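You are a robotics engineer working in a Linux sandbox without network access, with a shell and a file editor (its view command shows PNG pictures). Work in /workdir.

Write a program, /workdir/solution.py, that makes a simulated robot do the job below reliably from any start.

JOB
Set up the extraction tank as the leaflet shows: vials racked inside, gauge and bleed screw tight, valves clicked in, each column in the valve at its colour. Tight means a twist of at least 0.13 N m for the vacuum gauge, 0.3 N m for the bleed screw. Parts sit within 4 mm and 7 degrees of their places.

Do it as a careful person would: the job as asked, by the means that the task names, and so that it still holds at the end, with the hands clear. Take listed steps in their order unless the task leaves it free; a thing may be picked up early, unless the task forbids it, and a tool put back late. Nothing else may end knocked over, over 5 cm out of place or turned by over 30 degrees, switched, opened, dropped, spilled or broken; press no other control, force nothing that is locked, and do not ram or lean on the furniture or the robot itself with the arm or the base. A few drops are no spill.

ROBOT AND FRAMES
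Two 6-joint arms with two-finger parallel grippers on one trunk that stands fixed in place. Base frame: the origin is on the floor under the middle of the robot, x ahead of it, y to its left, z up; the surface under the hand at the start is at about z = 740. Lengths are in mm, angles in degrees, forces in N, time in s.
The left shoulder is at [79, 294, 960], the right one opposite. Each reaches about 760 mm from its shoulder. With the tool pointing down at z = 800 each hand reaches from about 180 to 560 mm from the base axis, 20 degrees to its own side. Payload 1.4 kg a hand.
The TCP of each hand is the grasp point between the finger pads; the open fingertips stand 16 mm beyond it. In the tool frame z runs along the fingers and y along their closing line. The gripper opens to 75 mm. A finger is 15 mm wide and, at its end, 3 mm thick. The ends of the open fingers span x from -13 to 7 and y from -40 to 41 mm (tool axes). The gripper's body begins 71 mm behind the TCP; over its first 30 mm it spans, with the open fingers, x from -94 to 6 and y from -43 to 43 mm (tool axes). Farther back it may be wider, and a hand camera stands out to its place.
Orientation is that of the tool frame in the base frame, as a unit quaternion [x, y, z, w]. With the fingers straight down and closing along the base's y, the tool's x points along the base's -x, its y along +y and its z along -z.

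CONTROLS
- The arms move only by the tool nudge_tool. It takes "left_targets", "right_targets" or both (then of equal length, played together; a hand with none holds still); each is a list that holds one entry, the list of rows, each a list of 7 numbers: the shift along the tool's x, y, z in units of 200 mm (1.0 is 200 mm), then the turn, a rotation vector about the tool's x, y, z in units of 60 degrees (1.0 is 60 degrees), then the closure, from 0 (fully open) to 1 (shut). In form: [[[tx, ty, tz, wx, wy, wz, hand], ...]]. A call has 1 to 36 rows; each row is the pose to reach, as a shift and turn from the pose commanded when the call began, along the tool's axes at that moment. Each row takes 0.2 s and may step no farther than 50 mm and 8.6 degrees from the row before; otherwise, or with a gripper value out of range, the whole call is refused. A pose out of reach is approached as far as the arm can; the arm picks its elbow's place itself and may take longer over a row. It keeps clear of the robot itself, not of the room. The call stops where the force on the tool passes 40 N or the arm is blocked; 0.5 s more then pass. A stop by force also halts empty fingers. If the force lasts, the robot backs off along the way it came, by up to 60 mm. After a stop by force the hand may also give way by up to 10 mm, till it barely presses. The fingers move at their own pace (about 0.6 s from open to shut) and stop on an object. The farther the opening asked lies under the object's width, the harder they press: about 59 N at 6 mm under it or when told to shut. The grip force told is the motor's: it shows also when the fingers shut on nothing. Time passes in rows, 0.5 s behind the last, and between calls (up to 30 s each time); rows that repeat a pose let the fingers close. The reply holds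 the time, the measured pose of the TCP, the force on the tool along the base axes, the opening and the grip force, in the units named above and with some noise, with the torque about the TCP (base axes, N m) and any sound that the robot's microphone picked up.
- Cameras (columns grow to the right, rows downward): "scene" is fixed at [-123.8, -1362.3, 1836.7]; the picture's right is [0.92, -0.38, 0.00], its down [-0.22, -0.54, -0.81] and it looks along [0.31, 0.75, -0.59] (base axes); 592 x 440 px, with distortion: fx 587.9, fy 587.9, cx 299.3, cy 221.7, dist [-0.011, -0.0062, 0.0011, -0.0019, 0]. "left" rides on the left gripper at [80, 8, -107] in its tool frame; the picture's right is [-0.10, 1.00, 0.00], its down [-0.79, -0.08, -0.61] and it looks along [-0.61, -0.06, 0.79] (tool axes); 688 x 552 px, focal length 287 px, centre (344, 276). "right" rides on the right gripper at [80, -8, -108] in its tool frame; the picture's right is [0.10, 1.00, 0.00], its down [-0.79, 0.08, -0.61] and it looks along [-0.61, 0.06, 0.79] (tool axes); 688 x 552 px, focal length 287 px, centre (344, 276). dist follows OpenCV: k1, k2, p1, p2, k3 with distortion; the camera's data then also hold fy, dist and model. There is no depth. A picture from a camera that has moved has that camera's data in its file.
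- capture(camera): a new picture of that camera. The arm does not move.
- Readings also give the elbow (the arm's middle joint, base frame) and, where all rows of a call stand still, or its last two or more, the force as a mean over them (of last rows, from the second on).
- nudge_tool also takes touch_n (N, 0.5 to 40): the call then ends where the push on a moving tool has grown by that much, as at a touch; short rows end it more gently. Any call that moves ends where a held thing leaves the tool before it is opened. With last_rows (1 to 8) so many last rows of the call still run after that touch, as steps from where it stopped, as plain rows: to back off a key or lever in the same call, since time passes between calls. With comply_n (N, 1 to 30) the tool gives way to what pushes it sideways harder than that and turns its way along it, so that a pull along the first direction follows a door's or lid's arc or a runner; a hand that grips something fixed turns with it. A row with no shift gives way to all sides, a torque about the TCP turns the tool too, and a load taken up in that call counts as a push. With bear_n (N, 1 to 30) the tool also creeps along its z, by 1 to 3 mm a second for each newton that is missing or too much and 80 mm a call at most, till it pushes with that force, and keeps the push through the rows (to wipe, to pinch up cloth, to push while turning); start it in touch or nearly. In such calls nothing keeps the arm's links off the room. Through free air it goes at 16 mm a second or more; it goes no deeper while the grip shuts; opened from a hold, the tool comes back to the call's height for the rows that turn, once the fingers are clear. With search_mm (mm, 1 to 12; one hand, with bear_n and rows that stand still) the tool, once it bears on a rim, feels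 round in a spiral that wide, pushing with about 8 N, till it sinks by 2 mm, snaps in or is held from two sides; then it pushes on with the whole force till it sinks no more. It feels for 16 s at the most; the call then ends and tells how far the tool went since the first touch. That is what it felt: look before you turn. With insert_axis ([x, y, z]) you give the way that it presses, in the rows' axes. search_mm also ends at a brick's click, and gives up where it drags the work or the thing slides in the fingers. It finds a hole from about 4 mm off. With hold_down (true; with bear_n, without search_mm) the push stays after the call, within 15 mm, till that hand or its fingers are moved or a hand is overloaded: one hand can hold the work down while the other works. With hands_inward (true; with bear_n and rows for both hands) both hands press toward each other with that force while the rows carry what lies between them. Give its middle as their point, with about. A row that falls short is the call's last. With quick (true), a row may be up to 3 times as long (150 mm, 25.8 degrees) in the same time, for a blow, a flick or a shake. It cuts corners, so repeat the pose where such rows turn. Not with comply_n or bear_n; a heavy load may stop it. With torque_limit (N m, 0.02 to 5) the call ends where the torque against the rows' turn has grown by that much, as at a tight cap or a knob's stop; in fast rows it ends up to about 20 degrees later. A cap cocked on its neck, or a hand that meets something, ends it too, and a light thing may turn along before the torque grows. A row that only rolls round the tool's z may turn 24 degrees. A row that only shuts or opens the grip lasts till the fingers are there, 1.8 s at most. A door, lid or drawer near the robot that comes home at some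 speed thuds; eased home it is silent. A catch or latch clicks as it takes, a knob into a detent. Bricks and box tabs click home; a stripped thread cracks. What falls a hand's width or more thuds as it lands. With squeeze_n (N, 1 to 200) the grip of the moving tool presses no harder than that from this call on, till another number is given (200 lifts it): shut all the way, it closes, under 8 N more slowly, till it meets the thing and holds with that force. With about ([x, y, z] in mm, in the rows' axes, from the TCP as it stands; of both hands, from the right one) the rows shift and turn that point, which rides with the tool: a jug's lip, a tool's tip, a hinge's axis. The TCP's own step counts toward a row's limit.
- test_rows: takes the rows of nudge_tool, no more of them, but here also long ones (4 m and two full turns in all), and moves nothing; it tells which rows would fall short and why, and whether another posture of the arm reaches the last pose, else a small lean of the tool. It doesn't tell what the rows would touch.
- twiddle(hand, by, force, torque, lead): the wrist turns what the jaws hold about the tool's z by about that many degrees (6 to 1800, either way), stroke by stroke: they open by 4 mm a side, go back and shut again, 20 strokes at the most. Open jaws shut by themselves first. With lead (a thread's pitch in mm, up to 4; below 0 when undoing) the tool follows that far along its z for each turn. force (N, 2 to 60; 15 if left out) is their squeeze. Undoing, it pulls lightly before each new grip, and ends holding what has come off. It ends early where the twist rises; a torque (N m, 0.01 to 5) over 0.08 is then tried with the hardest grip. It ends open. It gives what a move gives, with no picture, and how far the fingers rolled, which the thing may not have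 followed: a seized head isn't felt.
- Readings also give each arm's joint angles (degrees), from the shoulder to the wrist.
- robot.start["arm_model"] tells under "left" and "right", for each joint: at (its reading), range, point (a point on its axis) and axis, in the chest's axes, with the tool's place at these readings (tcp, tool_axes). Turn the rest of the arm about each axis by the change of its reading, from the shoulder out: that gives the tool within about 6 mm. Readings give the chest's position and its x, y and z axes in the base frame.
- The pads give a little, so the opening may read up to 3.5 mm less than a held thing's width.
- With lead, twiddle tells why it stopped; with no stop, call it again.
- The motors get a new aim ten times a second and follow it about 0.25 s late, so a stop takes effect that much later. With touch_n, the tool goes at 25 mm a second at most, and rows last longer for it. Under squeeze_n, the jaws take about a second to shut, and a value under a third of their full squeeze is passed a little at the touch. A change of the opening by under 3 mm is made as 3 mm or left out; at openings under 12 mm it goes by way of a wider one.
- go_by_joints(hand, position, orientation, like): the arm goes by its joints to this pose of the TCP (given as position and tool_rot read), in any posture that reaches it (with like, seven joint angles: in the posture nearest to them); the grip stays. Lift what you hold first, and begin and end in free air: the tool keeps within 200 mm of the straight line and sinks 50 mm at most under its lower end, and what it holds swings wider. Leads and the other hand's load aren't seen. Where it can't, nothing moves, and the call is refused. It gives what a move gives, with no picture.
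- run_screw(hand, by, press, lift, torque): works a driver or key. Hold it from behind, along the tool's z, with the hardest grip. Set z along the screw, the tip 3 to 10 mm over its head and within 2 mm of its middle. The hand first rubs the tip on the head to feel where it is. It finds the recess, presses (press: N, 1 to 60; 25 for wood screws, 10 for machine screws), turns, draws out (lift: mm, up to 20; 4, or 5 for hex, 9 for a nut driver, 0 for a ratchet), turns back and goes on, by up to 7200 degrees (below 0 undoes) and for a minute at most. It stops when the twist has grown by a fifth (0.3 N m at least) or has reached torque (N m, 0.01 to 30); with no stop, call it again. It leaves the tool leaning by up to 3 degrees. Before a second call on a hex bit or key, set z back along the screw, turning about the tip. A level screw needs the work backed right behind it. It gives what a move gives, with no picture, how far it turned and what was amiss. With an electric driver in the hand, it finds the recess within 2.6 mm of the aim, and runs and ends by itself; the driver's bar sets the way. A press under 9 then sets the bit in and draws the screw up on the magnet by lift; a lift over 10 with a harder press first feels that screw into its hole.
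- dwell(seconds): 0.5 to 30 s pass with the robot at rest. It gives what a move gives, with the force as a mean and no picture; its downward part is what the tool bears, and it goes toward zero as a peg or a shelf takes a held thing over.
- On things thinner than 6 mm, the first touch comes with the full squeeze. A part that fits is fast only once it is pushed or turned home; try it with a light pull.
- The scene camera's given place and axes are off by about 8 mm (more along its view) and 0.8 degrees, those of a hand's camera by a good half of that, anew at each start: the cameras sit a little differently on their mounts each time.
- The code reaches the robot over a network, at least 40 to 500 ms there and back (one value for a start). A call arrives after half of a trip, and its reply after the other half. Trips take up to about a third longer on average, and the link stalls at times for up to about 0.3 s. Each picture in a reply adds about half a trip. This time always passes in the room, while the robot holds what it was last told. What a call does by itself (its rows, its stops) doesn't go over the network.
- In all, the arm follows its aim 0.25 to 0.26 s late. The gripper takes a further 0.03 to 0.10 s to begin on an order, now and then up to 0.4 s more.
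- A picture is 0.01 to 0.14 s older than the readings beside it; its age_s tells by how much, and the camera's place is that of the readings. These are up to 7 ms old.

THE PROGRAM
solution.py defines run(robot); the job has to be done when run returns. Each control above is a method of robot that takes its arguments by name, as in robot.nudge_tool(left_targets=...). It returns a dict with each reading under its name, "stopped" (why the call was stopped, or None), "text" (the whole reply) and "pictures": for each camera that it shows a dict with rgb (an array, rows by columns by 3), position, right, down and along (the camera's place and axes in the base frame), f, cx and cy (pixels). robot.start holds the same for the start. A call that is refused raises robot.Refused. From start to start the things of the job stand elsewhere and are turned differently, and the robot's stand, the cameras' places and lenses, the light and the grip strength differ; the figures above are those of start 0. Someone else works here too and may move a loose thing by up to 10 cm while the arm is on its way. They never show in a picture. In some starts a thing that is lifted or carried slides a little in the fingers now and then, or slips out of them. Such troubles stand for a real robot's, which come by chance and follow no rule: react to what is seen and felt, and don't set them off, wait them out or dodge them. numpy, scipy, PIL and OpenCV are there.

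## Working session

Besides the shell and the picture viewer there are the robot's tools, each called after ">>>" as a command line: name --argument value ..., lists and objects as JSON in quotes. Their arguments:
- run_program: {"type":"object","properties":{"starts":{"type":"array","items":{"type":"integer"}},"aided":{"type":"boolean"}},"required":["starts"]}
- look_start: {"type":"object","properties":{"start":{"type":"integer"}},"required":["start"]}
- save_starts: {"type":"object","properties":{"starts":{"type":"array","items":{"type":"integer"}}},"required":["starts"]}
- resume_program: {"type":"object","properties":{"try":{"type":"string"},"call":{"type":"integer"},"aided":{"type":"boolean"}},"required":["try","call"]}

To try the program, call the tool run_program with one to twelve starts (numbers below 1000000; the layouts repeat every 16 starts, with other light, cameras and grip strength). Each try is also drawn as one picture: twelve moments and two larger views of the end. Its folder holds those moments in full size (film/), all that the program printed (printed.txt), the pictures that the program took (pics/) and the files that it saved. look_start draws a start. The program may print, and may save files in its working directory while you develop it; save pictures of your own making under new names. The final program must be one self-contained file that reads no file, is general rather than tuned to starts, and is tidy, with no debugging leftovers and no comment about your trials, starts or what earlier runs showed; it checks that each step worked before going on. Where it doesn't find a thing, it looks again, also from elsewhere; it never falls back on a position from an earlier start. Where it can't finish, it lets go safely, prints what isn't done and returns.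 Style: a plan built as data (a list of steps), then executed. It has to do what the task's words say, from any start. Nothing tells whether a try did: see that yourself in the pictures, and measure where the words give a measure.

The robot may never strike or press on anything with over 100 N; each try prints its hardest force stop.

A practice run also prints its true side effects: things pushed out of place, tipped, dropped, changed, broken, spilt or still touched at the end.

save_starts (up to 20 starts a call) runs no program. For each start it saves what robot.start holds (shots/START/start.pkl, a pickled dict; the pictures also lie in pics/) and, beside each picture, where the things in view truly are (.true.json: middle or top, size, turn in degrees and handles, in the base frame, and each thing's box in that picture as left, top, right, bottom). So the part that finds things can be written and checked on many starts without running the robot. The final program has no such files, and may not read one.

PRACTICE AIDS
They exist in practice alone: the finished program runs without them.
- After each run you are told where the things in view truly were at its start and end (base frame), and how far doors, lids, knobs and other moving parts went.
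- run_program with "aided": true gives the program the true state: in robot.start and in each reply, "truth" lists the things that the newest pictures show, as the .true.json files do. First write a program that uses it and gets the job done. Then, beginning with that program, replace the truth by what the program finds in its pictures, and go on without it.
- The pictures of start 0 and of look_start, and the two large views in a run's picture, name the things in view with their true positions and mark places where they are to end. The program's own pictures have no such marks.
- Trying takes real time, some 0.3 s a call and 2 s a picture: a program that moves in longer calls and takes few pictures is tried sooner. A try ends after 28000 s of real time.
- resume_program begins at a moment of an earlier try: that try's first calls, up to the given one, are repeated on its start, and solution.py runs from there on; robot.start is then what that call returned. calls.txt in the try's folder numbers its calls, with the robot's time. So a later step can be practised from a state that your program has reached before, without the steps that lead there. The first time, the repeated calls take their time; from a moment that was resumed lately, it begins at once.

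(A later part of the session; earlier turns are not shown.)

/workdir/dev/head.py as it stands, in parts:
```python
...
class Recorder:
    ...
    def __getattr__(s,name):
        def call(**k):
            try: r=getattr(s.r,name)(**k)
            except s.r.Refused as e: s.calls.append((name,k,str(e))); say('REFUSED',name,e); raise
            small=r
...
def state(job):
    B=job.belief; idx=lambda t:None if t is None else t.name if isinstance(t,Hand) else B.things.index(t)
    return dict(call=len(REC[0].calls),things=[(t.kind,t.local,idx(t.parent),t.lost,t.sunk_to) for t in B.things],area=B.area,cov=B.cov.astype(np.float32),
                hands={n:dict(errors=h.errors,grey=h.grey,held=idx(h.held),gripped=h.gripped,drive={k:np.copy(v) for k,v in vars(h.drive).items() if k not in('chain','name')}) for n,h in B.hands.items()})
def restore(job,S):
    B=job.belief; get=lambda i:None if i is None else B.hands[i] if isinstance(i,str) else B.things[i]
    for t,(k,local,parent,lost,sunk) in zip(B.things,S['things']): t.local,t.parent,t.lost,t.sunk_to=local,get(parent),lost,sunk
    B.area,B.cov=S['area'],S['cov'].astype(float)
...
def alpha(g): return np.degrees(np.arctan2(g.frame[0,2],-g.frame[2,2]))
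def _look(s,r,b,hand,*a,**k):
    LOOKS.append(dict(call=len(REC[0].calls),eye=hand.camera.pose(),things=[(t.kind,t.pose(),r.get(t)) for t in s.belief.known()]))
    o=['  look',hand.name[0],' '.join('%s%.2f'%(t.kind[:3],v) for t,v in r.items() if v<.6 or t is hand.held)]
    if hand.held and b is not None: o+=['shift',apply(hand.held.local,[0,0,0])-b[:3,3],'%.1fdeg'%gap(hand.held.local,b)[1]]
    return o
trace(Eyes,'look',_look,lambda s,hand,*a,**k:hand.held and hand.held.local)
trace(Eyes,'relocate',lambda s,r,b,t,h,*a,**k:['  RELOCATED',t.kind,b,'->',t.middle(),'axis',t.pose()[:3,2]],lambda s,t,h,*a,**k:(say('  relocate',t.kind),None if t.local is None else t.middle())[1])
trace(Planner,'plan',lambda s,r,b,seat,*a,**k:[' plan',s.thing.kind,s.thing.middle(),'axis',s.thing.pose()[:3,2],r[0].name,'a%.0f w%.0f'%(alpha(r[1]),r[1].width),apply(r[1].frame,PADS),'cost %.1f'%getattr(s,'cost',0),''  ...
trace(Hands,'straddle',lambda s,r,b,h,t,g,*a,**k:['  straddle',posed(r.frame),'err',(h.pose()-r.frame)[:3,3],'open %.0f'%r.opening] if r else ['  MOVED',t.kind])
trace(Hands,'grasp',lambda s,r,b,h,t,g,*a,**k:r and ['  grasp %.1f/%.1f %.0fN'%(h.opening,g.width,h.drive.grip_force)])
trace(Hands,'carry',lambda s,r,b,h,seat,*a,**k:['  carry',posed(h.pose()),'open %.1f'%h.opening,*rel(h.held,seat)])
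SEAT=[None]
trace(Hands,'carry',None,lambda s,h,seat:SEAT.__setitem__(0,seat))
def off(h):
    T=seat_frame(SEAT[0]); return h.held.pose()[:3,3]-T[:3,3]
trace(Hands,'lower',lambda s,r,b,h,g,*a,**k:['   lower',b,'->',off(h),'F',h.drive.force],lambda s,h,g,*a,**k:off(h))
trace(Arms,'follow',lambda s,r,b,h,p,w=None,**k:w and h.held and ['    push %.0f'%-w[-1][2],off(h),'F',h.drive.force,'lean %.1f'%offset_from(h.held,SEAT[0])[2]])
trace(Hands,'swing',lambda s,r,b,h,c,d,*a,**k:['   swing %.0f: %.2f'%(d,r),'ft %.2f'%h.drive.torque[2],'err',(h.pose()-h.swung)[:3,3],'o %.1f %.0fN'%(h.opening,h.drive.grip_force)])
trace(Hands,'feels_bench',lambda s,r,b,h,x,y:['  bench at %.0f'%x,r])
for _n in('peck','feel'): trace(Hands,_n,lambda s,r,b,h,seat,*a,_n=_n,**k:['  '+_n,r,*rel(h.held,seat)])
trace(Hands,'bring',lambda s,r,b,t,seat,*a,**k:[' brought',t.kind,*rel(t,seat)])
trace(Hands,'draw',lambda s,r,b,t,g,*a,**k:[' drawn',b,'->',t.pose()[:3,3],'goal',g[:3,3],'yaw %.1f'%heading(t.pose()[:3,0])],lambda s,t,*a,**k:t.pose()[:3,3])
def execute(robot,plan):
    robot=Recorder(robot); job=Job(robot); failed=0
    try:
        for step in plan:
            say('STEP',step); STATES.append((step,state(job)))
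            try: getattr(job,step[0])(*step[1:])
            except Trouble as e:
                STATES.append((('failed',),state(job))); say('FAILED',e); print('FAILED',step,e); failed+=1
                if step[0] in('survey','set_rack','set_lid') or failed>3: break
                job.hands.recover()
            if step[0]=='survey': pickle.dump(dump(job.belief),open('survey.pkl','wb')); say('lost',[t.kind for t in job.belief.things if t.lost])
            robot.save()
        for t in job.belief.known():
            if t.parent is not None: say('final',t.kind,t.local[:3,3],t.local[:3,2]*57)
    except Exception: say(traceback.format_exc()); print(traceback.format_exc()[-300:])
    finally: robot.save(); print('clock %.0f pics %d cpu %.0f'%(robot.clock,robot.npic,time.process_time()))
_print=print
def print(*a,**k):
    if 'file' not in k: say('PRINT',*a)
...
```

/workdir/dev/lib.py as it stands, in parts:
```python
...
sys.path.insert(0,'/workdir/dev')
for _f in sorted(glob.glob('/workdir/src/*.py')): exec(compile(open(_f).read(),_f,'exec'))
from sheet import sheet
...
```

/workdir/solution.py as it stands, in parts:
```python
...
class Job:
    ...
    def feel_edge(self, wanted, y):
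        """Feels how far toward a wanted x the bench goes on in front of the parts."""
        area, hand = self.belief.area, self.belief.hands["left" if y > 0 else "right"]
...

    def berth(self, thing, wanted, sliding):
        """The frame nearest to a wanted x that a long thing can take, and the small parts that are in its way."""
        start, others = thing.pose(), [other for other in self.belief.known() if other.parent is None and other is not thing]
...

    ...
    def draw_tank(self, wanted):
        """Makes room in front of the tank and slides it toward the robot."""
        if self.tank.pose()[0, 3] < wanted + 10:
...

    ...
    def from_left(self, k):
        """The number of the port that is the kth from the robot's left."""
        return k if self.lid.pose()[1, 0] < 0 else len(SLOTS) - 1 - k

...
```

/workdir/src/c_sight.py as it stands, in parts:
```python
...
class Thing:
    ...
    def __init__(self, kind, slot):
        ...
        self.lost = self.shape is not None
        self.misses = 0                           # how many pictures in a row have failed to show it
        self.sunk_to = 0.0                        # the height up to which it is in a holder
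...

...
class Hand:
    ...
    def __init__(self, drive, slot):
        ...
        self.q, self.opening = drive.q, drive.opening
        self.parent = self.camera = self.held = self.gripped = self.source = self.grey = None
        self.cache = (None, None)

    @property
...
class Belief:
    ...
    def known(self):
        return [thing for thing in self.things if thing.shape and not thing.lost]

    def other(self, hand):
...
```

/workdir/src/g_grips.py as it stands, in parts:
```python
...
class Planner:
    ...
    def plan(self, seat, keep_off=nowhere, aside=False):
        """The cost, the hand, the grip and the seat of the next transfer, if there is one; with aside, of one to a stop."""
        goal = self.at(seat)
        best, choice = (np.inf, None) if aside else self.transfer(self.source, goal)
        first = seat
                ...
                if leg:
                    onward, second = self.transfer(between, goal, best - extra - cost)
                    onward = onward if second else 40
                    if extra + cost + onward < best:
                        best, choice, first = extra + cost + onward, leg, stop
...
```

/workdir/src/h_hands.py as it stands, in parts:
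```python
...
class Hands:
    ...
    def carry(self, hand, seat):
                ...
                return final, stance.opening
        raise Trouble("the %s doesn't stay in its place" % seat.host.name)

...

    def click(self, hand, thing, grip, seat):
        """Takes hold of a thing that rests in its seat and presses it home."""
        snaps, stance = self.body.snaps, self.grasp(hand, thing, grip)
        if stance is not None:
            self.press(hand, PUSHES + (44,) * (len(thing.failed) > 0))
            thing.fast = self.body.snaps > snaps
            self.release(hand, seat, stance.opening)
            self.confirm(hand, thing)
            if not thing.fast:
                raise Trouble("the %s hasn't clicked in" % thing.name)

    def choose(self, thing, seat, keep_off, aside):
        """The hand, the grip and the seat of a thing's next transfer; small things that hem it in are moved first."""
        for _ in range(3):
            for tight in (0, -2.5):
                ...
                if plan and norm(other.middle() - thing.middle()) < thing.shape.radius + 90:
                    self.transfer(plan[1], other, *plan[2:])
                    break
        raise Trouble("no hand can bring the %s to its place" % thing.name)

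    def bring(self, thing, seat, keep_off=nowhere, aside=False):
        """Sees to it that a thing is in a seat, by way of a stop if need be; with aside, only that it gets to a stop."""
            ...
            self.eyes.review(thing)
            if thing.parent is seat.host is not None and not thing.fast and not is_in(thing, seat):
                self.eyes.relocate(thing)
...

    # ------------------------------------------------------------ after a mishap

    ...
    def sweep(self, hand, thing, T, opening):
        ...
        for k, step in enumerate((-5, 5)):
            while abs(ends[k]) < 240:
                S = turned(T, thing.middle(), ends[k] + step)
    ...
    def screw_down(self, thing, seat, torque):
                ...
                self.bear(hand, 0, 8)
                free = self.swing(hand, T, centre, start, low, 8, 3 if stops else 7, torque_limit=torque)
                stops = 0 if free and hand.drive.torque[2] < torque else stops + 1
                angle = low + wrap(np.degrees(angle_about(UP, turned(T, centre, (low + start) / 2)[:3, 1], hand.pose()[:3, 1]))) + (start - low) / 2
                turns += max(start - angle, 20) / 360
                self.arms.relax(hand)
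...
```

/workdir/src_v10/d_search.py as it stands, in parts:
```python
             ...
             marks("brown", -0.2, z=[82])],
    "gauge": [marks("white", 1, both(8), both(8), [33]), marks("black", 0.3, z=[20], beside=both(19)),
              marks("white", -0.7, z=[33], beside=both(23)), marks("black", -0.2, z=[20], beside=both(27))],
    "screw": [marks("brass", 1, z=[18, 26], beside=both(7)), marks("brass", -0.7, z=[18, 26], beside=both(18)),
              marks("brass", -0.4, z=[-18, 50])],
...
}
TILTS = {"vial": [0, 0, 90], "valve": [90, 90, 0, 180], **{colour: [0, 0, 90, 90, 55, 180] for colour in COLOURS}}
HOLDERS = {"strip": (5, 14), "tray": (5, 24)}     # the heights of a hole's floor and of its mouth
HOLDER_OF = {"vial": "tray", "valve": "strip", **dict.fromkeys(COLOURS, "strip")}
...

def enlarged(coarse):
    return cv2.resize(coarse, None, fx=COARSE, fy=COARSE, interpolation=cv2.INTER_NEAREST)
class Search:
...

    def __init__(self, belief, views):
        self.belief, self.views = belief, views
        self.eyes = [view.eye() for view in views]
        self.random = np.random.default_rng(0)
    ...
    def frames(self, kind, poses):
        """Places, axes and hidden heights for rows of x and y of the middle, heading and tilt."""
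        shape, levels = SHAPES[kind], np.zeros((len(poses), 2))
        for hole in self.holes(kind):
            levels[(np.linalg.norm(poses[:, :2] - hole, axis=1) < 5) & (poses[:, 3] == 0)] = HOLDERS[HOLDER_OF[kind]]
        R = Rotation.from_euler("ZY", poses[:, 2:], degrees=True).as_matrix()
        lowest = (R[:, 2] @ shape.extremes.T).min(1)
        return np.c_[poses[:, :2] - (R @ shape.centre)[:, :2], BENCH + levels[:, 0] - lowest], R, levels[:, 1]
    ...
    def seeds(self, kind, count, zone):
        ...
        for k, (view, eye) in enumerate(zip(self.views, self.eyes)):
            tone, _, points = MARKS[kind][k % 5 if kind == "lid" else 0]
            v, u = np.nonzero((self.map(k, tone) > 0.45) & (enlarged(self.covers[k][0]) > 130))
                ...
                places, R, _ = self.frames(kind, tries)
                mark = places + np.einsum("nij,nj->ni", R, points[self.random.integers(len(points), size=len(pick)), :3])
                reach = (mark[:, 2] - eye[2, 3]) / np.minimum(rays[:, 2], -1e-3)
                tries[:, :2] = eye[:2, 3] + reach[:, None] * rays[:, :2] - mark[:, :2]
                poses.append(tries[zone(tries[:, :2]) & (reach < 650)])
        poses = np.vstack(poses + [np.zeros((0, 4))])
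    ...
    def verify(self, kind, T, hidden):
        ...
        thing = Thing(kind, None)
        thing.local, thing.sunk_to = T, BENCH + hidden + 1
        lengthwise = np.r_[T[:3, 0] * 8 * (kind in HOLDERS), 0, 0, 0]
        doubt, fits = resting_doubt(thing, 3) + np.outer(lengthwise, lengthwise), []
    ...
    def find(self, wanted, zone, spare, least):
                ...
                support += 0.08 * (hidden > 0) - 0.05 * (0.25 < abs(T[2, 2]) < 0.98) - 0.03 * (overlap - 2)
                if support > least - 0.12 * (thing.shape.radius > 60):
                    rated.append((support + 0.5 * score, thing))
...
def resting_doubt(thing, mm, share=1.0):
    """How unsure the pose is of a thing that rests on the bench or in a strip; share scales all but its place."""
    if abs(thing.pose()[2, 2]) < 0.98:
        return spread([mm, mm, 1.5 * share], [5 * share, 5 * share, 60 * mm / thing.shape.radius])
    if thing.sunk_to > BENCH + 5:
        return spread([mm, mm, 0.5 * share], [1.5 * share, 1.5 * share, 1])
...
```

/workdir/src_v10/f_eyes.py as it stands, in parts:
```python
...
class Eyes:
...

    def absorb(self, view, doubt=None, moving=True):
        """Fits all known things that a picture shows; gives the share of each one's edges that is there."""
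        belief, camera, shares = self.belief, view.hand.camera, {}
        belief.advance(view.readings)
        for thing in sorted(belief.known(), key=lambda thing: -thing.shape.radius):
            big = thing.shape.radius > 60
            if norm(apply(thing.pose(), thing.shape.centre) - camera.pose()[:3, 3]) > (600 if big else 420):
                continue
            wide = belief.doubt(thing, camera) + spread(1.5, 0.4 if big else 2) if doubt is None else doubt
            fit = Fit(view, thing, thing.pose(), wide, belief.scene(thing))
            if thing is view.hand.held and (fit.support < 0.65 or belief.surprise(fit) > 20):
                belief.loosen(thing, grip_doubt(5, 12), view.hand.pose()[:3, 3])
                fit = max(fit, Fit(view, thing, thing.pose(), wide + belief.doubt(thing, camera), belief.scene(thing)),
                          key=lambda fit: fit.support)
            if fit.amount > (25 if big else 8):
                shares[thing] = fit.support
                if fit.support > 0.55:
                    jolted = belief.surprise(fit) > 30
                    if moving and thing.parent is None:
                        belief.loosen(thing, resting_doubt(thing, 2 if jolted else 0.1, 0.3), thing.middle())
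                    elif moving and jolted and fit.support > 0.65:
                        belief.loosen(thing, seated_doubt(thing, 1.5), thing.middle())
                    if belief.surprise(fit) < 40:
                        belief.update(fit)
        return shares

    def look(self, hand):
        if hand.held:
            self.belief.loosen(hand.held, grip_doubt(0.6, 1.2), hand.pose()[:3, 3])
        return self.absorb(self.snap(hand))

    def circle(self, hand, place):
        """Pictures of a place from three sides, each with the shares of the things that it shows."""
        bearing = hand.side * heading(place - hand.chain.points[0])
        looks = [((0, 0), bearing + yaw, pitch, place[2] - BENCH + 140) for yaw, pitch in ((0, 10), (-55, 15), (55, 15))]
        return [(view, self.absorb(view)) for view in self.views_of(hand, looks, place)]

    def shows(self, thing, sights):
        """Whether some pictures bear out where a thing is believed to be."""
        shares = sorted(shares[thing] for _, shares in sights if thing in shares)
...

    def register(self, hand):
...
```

```bash
cd /workdir && python - <<'EOF'
def sub(p,pairs):
    s=open(p).read()
    for a,b in pairs:
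        assert s.count(a)==1,(p,s.count(a),a[:70])
        s=s.replace(a,b)
    open(p,'w').write(s)
sub('src/h_hands.py',[
('''                angle = low + wrap(np.degrees(angle_about(UP, turned(T, centre, (low + start) / 2)[:3, 1], hand.pose()[:3, 1]))) + (start - low) / 2
''','''                halfway = (low + start) / 2
                angle = halfway + np.degrees(angle_about(UP, turned(T, centre, halfway)[:3, 1], hand.pose()[:3, 1]))
'''),
('while abs(ends[k]) < 240:','while abs(ends[k]) < 220 and ends[1] - ends[0] < 300:'),
('''                    self.transfer(plan[1], other, *plan[2:])
                    break
''','''                    self.transfer(plan[1], other, *plan[2:])
                    break
            else:
                break
'''),
('''            if thing.parent is seat.host is not None and not''','''            if seat.host and thing.parent is seat.host and not'''),
])
sub('src/g_grips.py',[
('''        goal = self.at(seat)
        best, choice''','''        goal = seat and self.at(seat)
        best, choice'''),
('''                    onward, second = self.transfer(between, goal, best - extra - cost)
                    onward = onward if second else 40
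''','''                    onward, second = self.transfer(between, goal, best - extra - cost) if goal else (0, True)
                    onward = onward if second else 40
'''),
])
sub('src/c_sight.py',[
('''        self.parent = self.camera = self.held = self.gripped = self.source = self.grey = None
''','''        self.parent = self.camera = self.held = self.gripped = self.source = self.grey = None
        self.lost = False
'''),
('''        return [thing for thing in self.things if thing.shape and not thing.lost]
''','''        return [thing for thing in self.things if thing.shape and not thing.root().lost]

    def lose(self, thing):
        thing.local, thing.parent, thing.lost = thing.pose(), None, True
'''),
])
sub('src/d_search.py',[
('''    "gauge": [marks("white", 1, both(8), both(8), [33]), marks("black", 0.3, z=[20], beside=both(19)),
              marks("white", -0.7, z=[33], beside=both(23)), marks("black", -0.2, z=[20], beside=both(27))],
''','''    "gauge": [marks("white", 1, both(8), both(8), [33]), marks("brass", 0.5, z=[3], beside=both(4)),
              marks("black", 0.4, z=[20], beside=both(19)), marks("white", -0.7, z=[33], beside=both(23)),
              marks("black", -0.2, z=[20], beside=both(27))],
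'''),
('''TILTS = {"vial": [0, 0, 90], "valve": [90, 90, 0, 180], **{colour: [0, 0, 90, 90, 55, 180] for colour in COLOURS}}
''','''TILTS = {"vial": [0, 0, 90], "valve": [90, 90, 0, 180], "gauge": [0, 0, 0, 54, 90, 180], "screw": [0, 0, 0, 74, 90, 180],
         **{colour: [0, 0, 90, 90, 55, 180] for colour in COLOURS}}
TELLTALES = {"lid": 5, "gauge": 2}                # how many of a thing's first marks a search may start from
'''),
('''    def __init__(self, belief, views):
        self.belief, self.views = belief, views
''','''    def __init__(self, belief, views, relief=None):
        self.belief, self.views, self.relief = belief, views, relief
'''),
('''        shape, levels = SHAPES[kind], np.zeros((len(poses), 2))
''','''        shape, levels = SHAPES[kind], np.zeros((len(poses), 2))
        if self.relief is not None:
            ahead = shape.half[0] * np.c_[np.cos(np.radians(poses[:, 2])), np.sin(np.radians(poses[:, 2]))] * (shape.radius > 60)
            levels[:, 0] = np.max([self.relief(poses[:, :2] + share * ahead) for share in (-0.8, -0.4, 0, 0.4, 0.8)], 0)
'''),
('''MARKS[kind][k % 5 if kind == "lid" else 0]''','''MARKS[kind][k % TELLTALES.get(kind, 1)]'''),
('''                mark = places + np.einsum("nij,nj->ni", R, points[self.random.integers(len(points), size=len(pick)), :3])
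''','''                mark = places + np.einsum("nij,nj->ni", R, points[self.random.integers(len(points), size=len(pick)), :3])
                if self.relief is not None:
                    mark[:, 2] += self.random.choice(self.relief.levels, len(pick)) - self.relief(tries[:, :2])
'''),
('''def enlarged(coarse):''','''class Relief:
    """How high over the bench something can rest at each place: on top of some things, or else at a given level."""

    def __init__(self, things, level=0.0):
        self.heights = np.full((100, 200), level)
        for thing in things:
            cloud = apply(thing.pose(), thing.shape.cloud)
            np.maximum.at(self.heights, self.cells(cloud[:, :2]), cloud[:, 2] - BENCH)
        raised = self.heights[self.heights > 3]
        self.levels = raised if len(raised) else [level]

    def cells(self, places):
        return tuple(np.clip(places / 10 + [0, 100], 0, [99, 199]).astype(int).T)

    def __call__(self, places):
        return self.heights[self.cells(places)]


def enlarged(coarse):'''),
('''                if support > least - 0.12 * (thing.shape.radius > 60):''','''                if support > least - 0.12 * thing.big:'''),
('''    """How unsure the pose is of a thing that rests on the bench or in a strip; share scales all but its place."""
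    if abs(thing.pose()[2, 2]) < 0.98:
        return spread([mm, mm, 1.5 * share], [5 * share, 5 * share, 60 * mm / thing.shape.radius])
''','''    """How unsure the pose is of a thing that lies, is perched or stands in a holder or on the bench; share scales all but its place."""
    lowest = apply(thing.pose(), thing.shape.extremes)[:, 2].min()
    if lowest > max(BENCH + 4, thing.sunk_to):
        return spread([mm, mm, 4 * share], [6 * share, 6 * share, 60 * mm / thing.shape.radius])
    if abs(thing.pose()[2, 2]) < 0.98:
        return spread([mm, mm, 1.5 * share], [5 * share, 5 * share, 60 * mm / thing.shape.radius])
'''),
('''        thing.local, thing.sunk_to = T, BENCH + hidden + 1
''','''        thing.local, thing.sunk_to = T, BENCH + hidden + 1
'''),
])
s=open('src/f_eyes.py').read()
a=s.index('    def absorb(self'); b=s.index('    def register(self')
s=s[:a]+'''    def absorb(self, view, doubt=None, moving=True):
        """Fits all known things that a picture shows; gives the share of each one's edges that is there."""
        belief, camera, shares = self.belief, view.hand.camera, {}
        belief.advance(view.readings)
        for thing in sorted(belief.known(), key=lambda thing: -thing.shape.radius):
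            if norm(thing.middle() - camera.pose()[:3, 3]) > (600 if thing.big else 420):
                continue
            wide = belief.doubt(thing, camera) + spread(1.5, 0.4 if thing.big else 2) if doubt is None else doubt
            fit = Fit(view, thing, thing.pose(), wide, belief.scene(thing))
            if thing is view.hand.held and (fit.support < 0.65 or belief.surprise(fit) > 20):
                belief.loosen(thing, grip_doubt(5, 12), view.hand.pose()[:3, 3])
                fit = max(fit, Fit(view, thing, thing.pose(), wide + belief.doubt(thing, camera), belief.scene(thing)),
                          key=lambda fit: fit.support)
            if fit.amount > (25 if thing.big else 8):
                behind_glass = thing.root().kind == "tank" and thing.kind in ("rack", "vial")
                shares[thing] = fit.support + 0.15 * behind_glass
                if fit.support > 0.55:
                    jolted = belief.surprise(fit) > 30
                    if moving and thing.parent is None:
                        belief.loosen(thing, resting_doubt(thing, 2 if jolted else 0.1, 0.3), thing.middle())
                    elif moving and jolted and fit.support > 0.65:
                        belief.loosen(thing, seated_doubt(thing, 1.5), thing.middle())
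                    if belief.surprise(fit) < 40:
                        belief.update(fit)
        return shares

    def look(self, hand):
        if hand.held:
            self.belief.loosen(hand.held, grip_doubt(0.6, 1.2), hand.pose()[:3, 3])
        shares = self.absorb(self.snap(hand))
        for thing, share in shares.items():
            thing.misses = thing.misses + 1 if share < 0.3 else 0
        return shares

    def side_look(self, hand, place):
        """Has the other hand look from the side at what a hand holds over a place."""
        belief, seer, foot = self.belief, self.belief.other(hand), hand.held.pose()[:3, 3]
        points, own = np.array([place + 2 * UP, foot + 3 * UP, hand.held.middle()]), unit(foot - hand.camera.pose()[:3, 3])
        scene, options = belief.scene(hand.held), []
        for yaw, pitch in product(range(-110, 31, 20), (20, 42)):
            q = self.vantage(seer, foot, seer.side * yaw, pitch, foot[2] - BENCH + 125 - pitch)
            if q is not None:
                eye = seer.forward(q)[0] @ seer.camera.local
                rays, way = unit(points - eye[:3, 3]), norm(foot - eye[:3, 3])
                hidden = cast(scene + [(seer.shape, seer.forward(q)[0])], eye[:3, 3], rays)[0] < way - 25
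                if not hidden[1] and (rays @ eye[:3, 2] > 0.8).all():
                    options.append((norm(cross(own, rays[1])) * norm(rays[1, :2]) / way / (1 + hidden.sum()), q))
        if options:
            self.arms.travel(seer, max(options, key=lambda option: option[0])[1], FULL_OPENING)
            belief.loosen(hand.held, grip_doubt(0.8, 1.5), hand.pose()[:3, 3])
            self.look(seer)
            self.arms.park(seer)

    def nearest_hand(self, place):
        """The hand on the side of a place, unless that one is holding something."""
        hand = self.belief.hands["left" if place[1] > 0 else "right"]
        return self.belief.other(hand) if hand.held else hand

    def circle(self, hand, place):
        """Pictures of a place from three sides, each with the shares of the things that it shows."""
        bearing = hand.side * heading(place - hand.chain.points[0])
        looks = [((0, 0), bearing + yaw, pitch, place[2] - BENCH + 140) for yaw, pitch in ((0, 10), (-55, 15), (55, 15))]
        return [(view, self.absorb(view)) for view in self.views_of(hand, looks, place)]

    def shows(self, thing, sights):
        """Whether some pictures bear out where a thing is believed to be."""
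        shares = sorted(shares[thing] for _, shares in sights if thing in shares)
        return bool(shares) and np.mean(shares[-2:]) > 0.55

    def review(self, wanted):
        """Looks for any loose thing that the last pictures have failed to show, and for a wanted one if it is lost."""
        for thing in self.belief.known():
            if thing.misses > 1 and thing.parent is None and thing is not wanted:
                self.relocate(thing, far=False)
        if wanted.local is None:
            self.comb(wanted, self.belief.hands["right"])
        elif wanted.root().lost:
            self.relocate(wanted.root())

    def relocate(self, thing, hand=None, far=True):
        """Looks for a thing that may not be where it is believed to be: first close by, then all over the bench."""
        belief, last = self.belief, thing.middle()
        hand, thing.misses = hand or self.nearest_hand(last), 0
        sights = self.circle(hand, last)
        views, doubted = [view for view, _ in sights], not thing.lost
        if doubted and not self.shows(thing, sights) and thing.parent is not None:
            if self.shows(thing.root(), sights) or self.shows(thing.parent, sights):
                belief.loosen(thing, seated_doubt(thing, 4), last)
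            else:
                self.relocate(thing.root(), hand)
                views = [view for view, _ in self.circle(hand, thing.middle())]
            sights = [(view, self.absorb(view)) for view in views]
        if thing.lost or not self.shows(thing, sights):
            belief.lose(thing)
            if self.seek(thing, views, around([last[:2]] * 2, 130)):
                self.settle(views)
            elif far:
                self.comb(thing, hand)
            else:
                thing.lost = not (thing.big and doubted)
        self.arms.sync()

    def comb(self, thing, hand):
        """Looks for a lost thing all over the bench."""
        belief, views = self.belief, []
        origin = self.parts["lid"][0].middle() * [0, 1, 0] + [belief.area[:, 0].mean(), 0, 0]
        for looks, seer in product((ROUND_LOOKS, EXTRA_LOOKS), (hand, belief.other(hand))):
            for view in self.views_of(seer, looks, origin):
                self.absorb(view)
                views = views[-9:] + [view]
            if self.seek(thing, views, within_reach):
                return self.settle(views)
        self.arms.sync()
        raise Trouble("the %s is nowhere to be seen" % thing.name)

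    def settle(self, views):
        """Refines what has just been found in some pictures."""
        for view in views:
            self.absorb(view, moving=False)
        self.arms.sync()
        low, high = self.extent()
        self.belief.area = np.array([np.minimum(self.belief.area[0], low), np.maximum(self.belief.area[1], high)])

    def seek(self, thing, views, zone):
        """Looks in some pictures for a lost thing: by what it carries, in its seat, on the bench and on top of other things."""
        belief, seat = self.belief, thing.goal
        load = [other for other in belief.things if other.big and other.parent is thing]
        if load:
            top = max(load, key=lambda other: other.local[2, 3])
            for seen in Search(belief, views, Relief([], top.pose()[2, 3] - BENCH)).find({top.kind: 1}, zone, 6, 0.55):
                T = min((seen.local @ frame(R=spin(angle)) for angle in (0, 180)), key=lambda T: gap(T, top.pose())[1])
                T = T @ inverse(top.local)
                belief.put(thing, frame([*T[:2, 3], BENCH], spin(heading(T[:3, 0]))), spread([4, 4, 0.3], [0.15, 0.15, 1.5]))
            return not thing.lost
        if seat and seat.host and not seat.host.root().lost:
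            search, mouth = Search(belief, views), seat_frame(seat)[2, 3] + seat.depth
            seen, support = max((search.verify(thing.kind, shifted(seat_frame(seat), height * UP), mouth - BENCH)
                                 for height in (0, seat.slack - 2)), key=lambda pair: pair[1])
            if support > 0.55 - 0.12 * thing.big and is_in(seen, seat._replace(slack=seat.slack + 5)):
                belief.put(thing, seen.local, seated_doubt(thing, 2), seat.host)
                thing.sunk_to = mouth
                return True
        thing.fast = False
        return not self.find([thing], views, zone, (None, Relief(belief.known())))

    def find(self, things, views, zone, reliefs=(None,)):
        """Looks in some pictures for things that are lost; gives those that stay so."""
        for (spare, least), relief in product(((2, 0.62), (22, 0.5)), reliefs):
            kinds = [thing.kind for thing in things]
            wanted = {kind: kinds.count(kind) for kind in kinds}
            for seen in Search(self.belief, views, relief).find(wanted, zone, spare, least) if kinds else ():
                thing = min((thing for thing in things if thing.kind == seen.kind),
                            key=lambda thing: 0 if thing.local is None else norm(thing.middle() - seen.middle()))
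                self.belief.put(thing, seen.local, resting_doubt(seen, 4))
                thing.sunk_to = seen.sunk_to
                things = [thing for thing in things if thing.lost]
        return things

'''+s[b:]
open('src/f_eyes.py','w').write(s)
sub('src/f_eyes.py',[('''if thing.lost and (thing.shape.radius > 60) == big]''','''if thing.lost and thing.big == big]''')])
sub('src/c_sight.py',[('''        self.lost = False
''','''        self.kind, self.lost = "hand", False
''')])
EOF
cat > src/i_job.py <<'EOF'

# ---------------------------------------------------------------- the job

class Job:
    """The steps of the leaflet. Each one looks at what is done already, so it can be run again."""

    def __init__(self, robot):
        self.body = Body(robot)
        self.belief = Belief(self.body, robot.start["pictures"])
        self.arms = Arms(self.body, self.belief)
        self.eyes = Eyes(self.body, self.belief, self.arms)
        self.hands = Hands(self.body, self.belief, self.arms, self.eyes)
        self.parts = self.eyes.parts
        self.tank, self.rack, self.lid = (self.parts[kind][0] for kind in ("tank", "rack", "lid"))

    def survey(self):
        if self.belief.area is None:
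            self.eyes.survey()
        for thing in (self.tank, self.rack):
            self.eyes.review(thing)

    def feel_edge(self, wanted, y):
        """Feels how far toward a wanted x the bench goes on in front of the parts."""
        area, hand = self.belief.area, self.belief.hands["left" if y > 0 else "right"]
        for x in np.arange(max(wanted, area[0, 0] - 80), area[0, 0] - 12, 16):
            if self.hands.feels_bench(hand, x, y):
                area[0, 0] = x
                return

    def berth(self, thing, wanted, sliding):
        """The frame nearest to a wanted x that a long thing can take, and the small parts that are in its way."""
        start, others = thing.pose(), [other for other in self.belief.known() if other.parent is None and other is not thing]
        outline = Shape(brick(thing.shape.half[0], thing.shape.half[1], (-10, 200), "black"))
        clouds = [apply(other.pose(), other.shape.cloud) for other in others]
        big = np.array([other.big for other in others])
        R = spin(90 * np.sign(start[1, 0]))
        best = start[0, 3] - 8, start, []
        for aside in range(-40, 41, 5):
            for x in np.arange(max(wanted, self.belief.area[0, 0] + 0.55 * thing.shape.half[1]), best[0], 3):
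                goal = frame([x, start[1, 3] + aside, BENCH], R)
                way = [inverse(blend(start, goal, s)) for s in (np.linspace(0.3, 1, 4) if sliding else [1])]
                touched = np.array([min(outline.distance(apply(T, cloud)).min() for T in way) for cloud in clouds]) < 6 + 2 * sliding
                if not (touched & big).any():
                    cost = x + 0.15 * abs(aside) + 15 * touched.sum()
                    if cost < best[0]:
                        best = cost, goal, [other for other, hit in zip(others, touched) if hit]
                    break
        return best[1:]

    def lane(self, places):
        return np.abs(places[:, 1] - self.tank.middle()[1]) < 200

    def draw_tank(self, wanted):
        """Makes room in front of the tank and slides it toward the robot."""
        self.eyes.review(self.tank)
        if self.tank.pose()[0, 3] < wanted + 10:
            return
        row = [thing for thing in (self.rack, self.lid) if thing.parent is None and thing.middle()[0] < self.tank.middle()[0]]
        row = sorted(row, key=lambda thing: thing.middle()[0]) + [self.tank]
        gaps = [a.shape.half[1] + b.shape.half[1] + 10 for a, b in zip(row, row[1:])]
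        self.feel_edge(wanted - sum(gaps) - 0.55 * row[0].shape.half[1], row[0].middle()[1])
        for k, thing in enumerate(row):
            for _ in range(4):
                self.eyes.review(thing)
                goal, in_the_way = self.berth(thing, wanted - sum(gaps[k:]), thing is self.tank)
                if thing.pose()[0, 3] - goal[0, 3] < 10:
                    break
                for other in in_the_way:
                    self.hands.put_aside(other, self.lane, self.port(0))
                if thing is self.tank:
                    self.hands.draw(thing, goal)
                else:
                    self.hands.attempt(thing, Seat(None, goal, 8))

    def in_tank(self, thing, height, depth, slack):
        """Sees to it that the rack or the lid is in the tank, whichever way round it lies now."""
        self.eyes.review(thing)
        flipped = thing.pose()[:3, 0] @ self.tank.pose()[:3, 0] < 0
        self.hands.bring(thing, Seat(self.tank, frame([0, 0, height], spin(180 * flipped)), depth, slack))

    def from_left(self, k):
        """The number of the port that is the kth from the robot's left."""
        return k if self.lid.pose()[1, 0] < 0 else len(SLOTS) - 1 - k

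    def port(self, k):
        return Seat(self.lid, frame([SLOTS[self.from_left(k)], 0, 15.6]), 10, 7.7, "snap")

    def bring_one(self, kind, seat):
        """Sees to it that one of several like things is in a seat, taking the handiest that can be got."""
        def bother(thing):
            if thing.lost:
                return np.inf
            return 0 if is_seated(thing, seat) else thing.middle()[0] + 300 * (thing.pose()[2, 2] < 0.9) + 100 * len(thing.failed)

        free = [thing for thing in self.parts[kind]
                if thing.goal is None or gap(thing.goal.frame, seat.frame)[0] < 1]
        *first, last = sorted(free, key=bother)[:2]
        for thing in first:
            try:
                return self.hands.bring(thing, seat)
            except Trouble as trouble:
                if thing.parent is seat.host:
                    raise
                print("Taking another %s, since %s." % (kind, trouble))
                thing.goal = None
                self.hands.recover()
        self.hands.bring(last, seat)

    def set_rack(self):
        self.in_tank(self.rack, 14.2, 79, 5)

    def rack_vial(self, k):
        self.bring_one("vial", Seat(self.rack, frame([SLOTS[k], 0, 5]), 46.7, 4))

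    def set_lid(self):
        self.in_tank(self.lid, 87.7, 6, 3.5)

    def screw_on(self, kind, x, slack):
        thing, seat = self.parts[kind][0], Seat(self.lid, frame([x, 0, 26]), 11, slack, "thread")
        self.set_lid()
        self.hands.bring(thing, seat)
        self.hands.tighten(thing, seat)

    def click_valve(self, k):
        self.set_lid()
        self.bring_one("valve", self.port(k))

    def set_column(self, k):
        self.set_lid()
        k = self.from_left(k)
        self.hands.bring(self.parts[COLOURS[k]][0], Seat(self.lid, frame([SLOTS[k], 0, 38.6]), 9, 4.5))

    def inspect(self, *kinds):
        """Looks the tank over from several sides, and puts right what isn't in its place."""
        for _ in range(3):
            place = apply(self.tank.pose(), 100 * UP)
            sights = self.eyes.circle(self.eyes.nearest_hand(place), place)
            amiss = [thing for kind in kinds for thing in self.parts[kind]
                     if not (is_seated(thing, thing.goal) and self.eyes.shows(thing, sights))]
            for thing in amiss:
                self.eyes.relocate(thing)
            amiss = [thing for thing in amiss if not is_seated(thing, thing.goal)]
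            if not amiss:
                return
            for thing in amiss:
                self.hands.bring(thing, thing.goal)
        raise Trouble("the %s doesn't stay in its place" % amiss[0].name)

    def stand_clear(self):
        self.hands.recover()
        for hand in self.belief.hands.values():
            self.arms.park(hand)


PLAN = [
    ("finding the parts", Job.survey),
    ("drawing the tank within reach", Job.draw_tank, 470),
    ("the rack in the tank", Job.set_rack),
    ("drawing the tank nearer", Job.draw_tank, 400),
    *[("vial %d in the rack" % (k + 1), Job.rack_vial, k) for k in range(5)],
    ("checking the vials", Job.inspect, "rack", "vial"),
    ("the lid on the tank", Job.set_lid),
    ("the vacuum gauge screwed tight", Job.screw_on, "gauge", -STUD, 7),
    ("the bleed screw screwed tight", Job.screw_on, "screw", STUD, 11),
    *[("valve %d clicked in" % (k + 1), Job.click_valve, k) for k in range(5)],
    *[("column %d in its valve" % (k + 1), Job.set_column, k) for k in range(5)],
    ("checking the lid and the columns", Job.inspect, "lid", *COLOURS),
]


def attempt(robot, job, words, action, *arguments):
    """Runs a step, up to three times; says whether it has worked."""
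    for _ in range(3):
        try:
            job.hands.recover()
            action(job, *arguments)
            return True
        except (Trouble, robot.Refused) as trouble:
            print("Trouble with %s: %s." % (words, trouble))
    return False


def run(robot):
    job = Job(robot)
    done = next((k for k, step in enumerate(PLAN) if not attempt(robot, job, *step)), len(PLAN))
    attempt(robot, job, "standing clear", Job.stand_clear)
    if done < len(PLAN):
        print("Not done: %s." % "; ".join(step[0] for step in PLAN[done:]))
    else:
        print("The tank is set up.")
EOF
```

```text
(no output)
```

```bash
cd /workdir && cat > dev/sub.py <<'EOF'
def sub(p,pairs):
    s=open(p).read()
    for a,b in pairs:
        assert s.count(a)==1,(p,s.count(a),a[:70])
        s=s.replace(a,b)
    open(p,'w').write(s)
def between(p,a,b,new):
    s=open(p).read(); i=s.index(a); j=s.index(b,i+1); open(p,'w').write(s[:i]+new+s[j:])
EOF
PYTHONPATH=dev python - <<'EOF'
from sub import *
between('src/h_hands.py','    def bring(self','    # ------------------------------------------------------------ after a mishap','''    def move(self, thing, seat, keep_off=nowhere, aside=False):
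        """Takes a thing one move nearer to a seat, or with aside to a stop; says whether that has gone as planned."""
        clicking = not aside and seat.lock == "snap" and is_seated(thing, seat)
        if clicking:
            hand, grip = self.upright_grip(thing, seat, lambda hand, stance: min(hand.chain.strength(hand.solve(stance.frame)), 42) / 4)
        else:
            hand, grip, seat = self.choose(thing, seat, keep_off, aside)
        try:
            return (self.click if clicking else self.transfer)(hand, thing, grip, seat)
        except Trouble as trouble:
            print("Trying again, since %s." % trouble)
            thing.failed.append((hand.name, id(grip)))
            self.recover()
            return False

    def bring(self, thing, seat):
        """Sees to it that a thing is in a seat."""
        thing.goal = seat
        for _ in range(10):
            self.eyes.review(thing)
            if thing.parent is seat.host and not thing.fast and not is_in(thing, seat):
                self.eyes.relocate(thing)
            if thing.fast or is_seated(thing, seat) and seat.lock != "snap":
                return
            self.move(thing, seat)
        raise Trouble("the %s couldn't be brought to its place" % thing.name)

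    def put_aside(self, thing, keep_off, seat):
        """Gets a thing out of a zone, to where it is handy for a seat."""
        for _ in range(4):
            self.eyes.review(thing)
            if not keep_off(thing.middle()[None, :2])[0] or self.move(thing, seat, keep_off, True):
                return
        raise Trouble("the %s stays in the way" % thing.name)

''')
between('src/h_hands.py','    def click(self','    def choose(self','''    def click(self, hand, thing, grip, seat):
        """Takes hold of a thing that rests in its seat and presses it home; says whether it was there to be taken."""
        snaps, stance = self.body.snaps, self.grasp(hand, thing, grip)
        if stance is None:
            return False
        self.press(hand, PUSHES + (44,) * (len(thing.failed) > 0))
        thing.fast = self.body.snaps > snaps
        self.release(hand, seat, stance.opening)
        self.confirm(hand, thing)
        if not thing.fast:
            raise Trouble("the %s hasn't clicked in" % thing.name)
        return True

''')
sub('src/i_job.py',[
('self.hands.attempt(thing, Seat(None, goal, 8))','self.hands.move(thing, Seat(None, goal, 8))'),
('''            return 0 if is_seated(thing, seat) else thing.middle()[0] + 300 * (thing.pose()[2, 2] < 0.9) + 100 * len(thing.failed)

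        free = [thing for thing in self.parts[kind]
                if thing.goal is None or gap(thing.goal.frame, seat.frame)[0] < 1]
''','''            if thing.fast or thing.parent is seat.host:
                return 0
            return thing.middle()[0] + 300 * (thing.pose()[2, 2] < 0.9) + 100 * len(thing.failed)

        free = [thing for thing in self.parts[kind] if thing.goal is None or gap(thing.goal.frame, seat.frame)[0] < 1]
        for thing in free:
            thing.goal = None
'''),
('self.rack, 14.2, 79, 5','self.rack, 13.5, 80, 5.5'),('self.lid, 87.7, 6, 3.5','self.lid, 88.5, 6, 3.3'),
('def attempt(robot','def perform(robot'),('if not attempt(robot','if not perform(robot'),('    attempt(robot, job, "standing','    perform(robot, job, "standing'),
])
s=open('dev/head.py').read()
s=s[:s.index("def _look(")]+'''def _look(s,r,b,hand,*a,**k):
    LOOKS.append(dict(call=len(REC[0].calls),eye=hand.camera.pose(),things=[(t.kind,t.pose(),r.get(t)) for t in s.belief.known()]))
    held=[h.held for h in s.belief.hands.values() if h.held]
    o=['  look',hand.name[0],' '.join('%s%.2f'%(t.kind[:3],v) for t,v in r.items() if v<.6 or t in held)]
    if held and b is not None: o+=['shift',held[0].local[:3,3]-b[:3,3],'%.1fdeg'%gap(held[0].local,b)[1]]
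    return o
trace(Eyes,'look',_look,lambda s,hand,*a,**k:next((h.held.local for h in s.belief.hands.values() if h.held),None))
trace(Eyes,'side_look',lambda s,r,b,h,p:['  side look',b,'->',off(h),'lean %.1f'%offset_from(h.held,SEAT[0])[2]],lambda s,h,p:off(h))
trace(Eyes,'relocate',lambda s,r,b,t,*a,**k:['  RELOCATED' if t.lost or b is None or norm(b-t.middle())>4 else '  stays',t.kind,b,'->',t.middle(),'axis',t.pose()[:3,2],'LOST'*t.lost,t.parent and t.parent.kind],lambda s,t,*a,**k:(say('  relocate',t.kind),None if t.local is None else t.middle())[1])
trace(Eyes,'comb',None,lambda s,t,*a:say('  COMB',t.kind))
trace(Eyes,'shows',lambda s,r,b,t,sights:not r and ['  not shown',t.kind,[round(sh[t],2) for _,sh in sights if t in sh]])
trace(Planner,'plan',lambda s,r,b,seat,*a,**k:[' plan',s.thing.kind,s.thing.middle(),'axis',s.thing.pose()[:3,2]]+([r[1].name,'a%.0f w%.0f'%(alpha(r[2]),r[2].width),apply(r[2].frame,PADS),'cost %.1f'%r[0],'' if r[3] is seat else 'STOP %s %s'%(seat_frame(r[3])[:3,3],r[3].host and r[3].host.kind)] if r else ['NO PLAN'])+['TIGHT'*(s.tight<0),'%.1fs'%(time.process_time()-b)],lambda *a,**k:time.process_time())
trace(Hands,'upright_grip',lambda s,r,b,t,*a:[' upright',t.kind,r[0].name,'a%.0f'%alpha(r[1]),apply(r[1].frame,PADS)])
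trace(Hands,'straddle',lambda s,r,b,h,t,g,*a,**k:['  straddle',posed(r.frame),'err',(h.pose()-r.frame)[:3,3],'open %.0f'%r.opening] if r else ['  MOVED',t.kind])
trace(Hands,'grasp',lambda s,r,b,h,t,g,*a,**k:r and ['  grasp %.1f/%.1f %.0fN'%(h.opening,g.width,h.drive.grip_force)])
trace(Hands,'carry',lambda s,r,b,h,seat,*a,**k:['  carry',posed(h.pose()),'open %.1f'%h.opening,*rel(h.held,seat)])
SEAT=[None]
trace(Hands,'carry',None,lambda s,h,seat:SEAT.__setitem__(0,seat))
trace(Hands,'click',None,lambda s,h,t,g,seat:SEAT.__setitem__(0,seat))
def off(h):
    T=seat_frame(SEAT[0]); return h.held.pose()[:3,3]-T[:3,3]
trace(Hands,'lower',lambda s,r,b,h,g,*a,**k:['   lower',b,'->',off(h),'F',h.drive.force],lambda s,h,g,*a,**k:off(h))
trace(Hands,'bear',lambda s,r,b,h,f0,f1:f1 and h.held and ['    push %.0f'%f1,off(h),'F',h.drive.force,'lean %.1f'%offset_from(h.held,SEAT[0])[2]])
trace(Hands,'swing',lambda s,r,b,h,T,c,a0,a1,n=0,*a,**k:n and ['   swing %.0f..%.0f'%(a0,a1),r,'at %.0f'%np.degrees(angle_about(UP,T[:3,1],h.pose()[:3,1])),'ft %.2f'%h.drive.torque[2],'err',(h.pose()-turned(T,c,a1))[:3,3],'o %.1f %.0fN'%(h.opening,h.drive.grip_force)])
trace(Hands,'feels_bench',lambda s,r,b,h,x,y:['  bench at %.0f'%x,r])
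trace(Hands,'has_entered',lambda s,r,b,h,seat,*a,**k:['  entered' if r else '  NOT ENTERED',*rel(h.held,seat),'fast'*h.held.fast])
trace(Hands,'transfer',lambda s,r,b,h,t,g,seat:[' put' if r else ' NOT PUT',t.kind,*rel(t,seat)])
trace(Hands,'tighten',lambda s,r,b,t,seat:[' tightened',t.kind,*rel(t,seat)])
trace(Hands,'abandon',None,lambda s,h:say('  ABANDON',h.held.kind))
trace(Hands,'draw',lambda s,r,b,t,g,*a,**k:[' drawn',b,'->',t.pose()[:3,3],'goal',g[:3,3],'yaw %.1f'%heading(t.pose()[:3,0])],lambda s,t,*a,**k:t.pose()[:3,3])
LIMIT=3300
class Overtime(Exception): pass
def execute(robot,plan,S=None):
    robot=Recorder(robot); job=Job(robot); failed=0
    if S: restore(job,S)
    try:
        for step in plan:
            say('STEP',step[0]); STATES.append((step[0],state(job)))
            if not perform(robot,job,*step):
                STATES.append(('failed',state(job))); print('FAILED',step[0]); failed+=1
                if step[1] in(Job.survey,Job.set_rack,Job.set_lid) or failed>1: break
            if step[1] is Job.survey: pickle.dump(dump(job.belief),open('survey.pkl','wb')); say('lost',[t.kind for t in job.belief.things if t.lost])
            robot.save()
        perform(robot,job,'clear',Job.stand_clear)
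        for t in job.belief.known():
            if t.parent is not None: say('final',t.kind,t.local[:3,3],t.local[:3,2]*57)
    except Exception: say(traceback.format_exc()); print(traceback.format_exc()[-300:])
    finally: robot.save(); _print('clock %.0f pics %d cpu %.0f'%(robot.clock,robot.npic,time.process_time()))
def run(robot): execute(robot,PLAN)
_print=print
def print(*a,**k):
    if 'file' not in k: say('PRINT',*a)
    _print(*a,**k)
'''
s=s.replace("""        def call(**k):
            try:""","""        def call(**k):
            if s.clock>LIMIT: raise Overtime()
            try:""")
s=s.replace("things=[(t.kind,t.local,idx(t.parent),t.lost,t.sunk_to) for t in B.things]","things=[(t.kind,t.local,idx(t.parent),t.lost,t.sunk_to,t.fast,t.goal and tuple(t.goal._replace(host=idx(t.goal.host)))) for t in B.things]")
s=s.replace("for t,(k,local,parent,lost,sunk) in zip(B.things,S['things']): t.local,t.parent,t.lost,t.sunk_to=local,get(parent),lost,sunk","for t,(k,local,parent,lost,sunk,fast,goal) in zip(B.things,S['things']): t.local,t.parent,t.lost,t.sunk_to,t.fast,t.goal=local,get(parent),lost,sunk,fast,goal and Seat(get(goal[0]),*goal[1:])")
open('dev/head.py','w').write(s)
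EOF
cat > dev/dry.py <<'EOF'
"""dry run of the plan on a saved world: ideal arms, no pictures. args: S or S:seed (a loose thing is moved now and then)"""
import sys,pickle,glob,os
src=''.join(open(f).read() for f in sorted(glob.glob('/workdir/src/*.py')))
open('/tmp/all.py','w').write(src); os.chdir('/tmp'); exec(compile(src,'/tmp/all.py','exec'))
WIDTH=[0]
def follow(self,paths,wrenches=None,slop=0,**o):
    for n,p in paths.items():
        d=self.drives[n]; d.q=d.aim=d.motors=np.array(p[-1]); d.opening=WIDTH[0] if d.closure>=1 else 75*(1-d.closure)
        d.torque=np.array([0,0,.2+(TURNS.pop() if 'torque_limit' in o and TURNS else 'torque_limit' in o)])
        assert d.q.shape==(6,)
    return True
TURNS=[]
Body.follow=follow
Body.send=lambda s,aims,**o:follow(s,aims)
Body.take=lambda s,r:r
Eyes.look=lambda s,h,*a,**k:{}
Eyes.snap=lambda s,h:None
Eyes.absorb=lambda s,v,*a,**k:{t:1 for t in s.belief.known()}
_g=Hands.shut
def shut(s,h,t,g,*a,**k): WIDTH[0]=g.width; return _g(s,h,t,g,*a,**k)
Hands.shut=shut
_p=Hands.press
def press(s,h,pushes): _p(s,h,pushes); s.body.snaps+=len(pushes)>1
Hands.press=press
_d=Hands.draw
def draw(s,*a,**k): WIDTH[0]=7; return _d(s,*a,**k)
Hands.draw=draw
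_t=Hands.screw_down
def screw_down(s,t,seat,tq): TURNS[:]=[0,0]; h=_t(s,t,seat,tq); t.local=seat.frame; return h
Hands.screw_down=screw_down
_f=Hands.feels_bench
def feels(s,h,x,y):
    rise=Arms.rise; Arms.rise=lambda *a:(rise(*a),OK.append(1)); OK=[]
    try: _f(s,h,x,y)
    finally: Arms.rise=rise
    return bool(OK) and x>EDGE[0]
Hands.feels_bench=feels; EDGE=[0]
def scatter(B,t,rnd,far=100):
    "someone moves a loose thing"
    T=t.pose(); others=[o for o in B.known() if o is not t]
    for _ in range(200):
        a=rnd.uniform(0,6.3); d=rnd.uniform(40,far)*np.array([np.cos(a),np.sin(a),0]); N=turned(T,t.middle(),rnd.uniform(-1,1)*(15 if t.big else 180)); N=shifted(N,d)
        if t.sunk_to>BENCH+5 and not t.big: return
        c=apply(N,t.shape.cloud)
        if c[:,0].min()>EDGE[0]+10 and c[:,0].max()<720 and all(o.shape.distance(apply(inverse(o.pose()),c)).min()>6 for o in others): t.local=N; say('SCATTER',t.kind,t.middle()); return
def survey(self):
    B=self.belief; W=pickle.load(open(f'/workdir/dev/world{S}.pkl','rb'))
    for t,(k,T,sunk,lost) in zip(B.things[2:],W['things']):
        if not lost: B.put(t,T,spread(1,1)); t.sunk_to=sunk
    for n,(e,c) in W['hands'].items(): B.hands[n].errors=e
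    EDGE[0]=self.parts['tank'][0].local[0,3]-335
    if SEED:
        rnd=np.random.default_rng(SEED*100+S)
        for t in B.known():
            if t.kind in('valve','gauge','screw',*COLOURS) and rnd.random()<.5: scatter(B,t,rnd)
        for h in B.hands.values(): h.errors[:6]=np.radians(rnd.normal(size=6)*[.7,.7,.7,2.2,1.3,1.8])
    B.area=self.extent()
Eyes.survey=survey
exec(compile(open('/workdir/dev/head.py').read(),'/workdir/dev/head.py','exec'))
class Fake:
    Refused=KeyError
    def __init__(s,st): s.start=st
    def __getattr__(s,n): return lambda **k:dict(text='',stopped=None)
for A in sys.argv[1:]:
    S,SEED=map(int,(A+':0').split(':')[:2])
    LOG=open(f'/tmp/dry{A}.txt','w'); _print('==',A,flush=True); execute(Fake(pickle.load(open(f'/workdir/shots/{S}/start.pkl','rb'))),PLAN)
EOF
ls dev/world*; export OPENBLAS_NUM_THREADS=1; (timeout 550 python dev/dry.py 0 > /tmp/o0.txt 2>&1 &) ; timeout 550 python dev/dry.py 2 2>&1 | tail; sleep 5; cat /tmp/o0.txt
```

```text
dev/world0.pkl
dev/world1.pkl
dev/world10.pkl
dev/world11.pkl
dev/world12.pkl
dev/world13.pkl
dev/world14.pkl
dev/world15.pkl
dev/world2.pkl
dev/world3.pkl
dev/world4.pkl
dev/world5.pkl
dev/world6.pkl
dev/world7.pkl
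dev/world8.pkl
dev/world9.pkl
== 2
a s,r,b,h,seat,*a,**k:['  entered' if r else '  NOT ENTERED',*rel(h.held,seat),'fast'*h.held.fast])
                                                                                                                  ~~~~~~^~~~~~~~~~~~
TypeError: can't multiply sequence by non-int of type 'numpy.bool'

clock 0 pics 0 cpu 28
== 0
a s,r,b,h,seat,*a,**k:['  entered' if r else '  NOT ENTERED',*rel(h.held,seat),'fast'*h.held.fast])
                                                                                                                  ~~~~~~^~~~~~~~~~~~
TypeError: can't multiply sequence by non-int of type 'numpy.bool'

clock 0 pics 0 cpu 10
```

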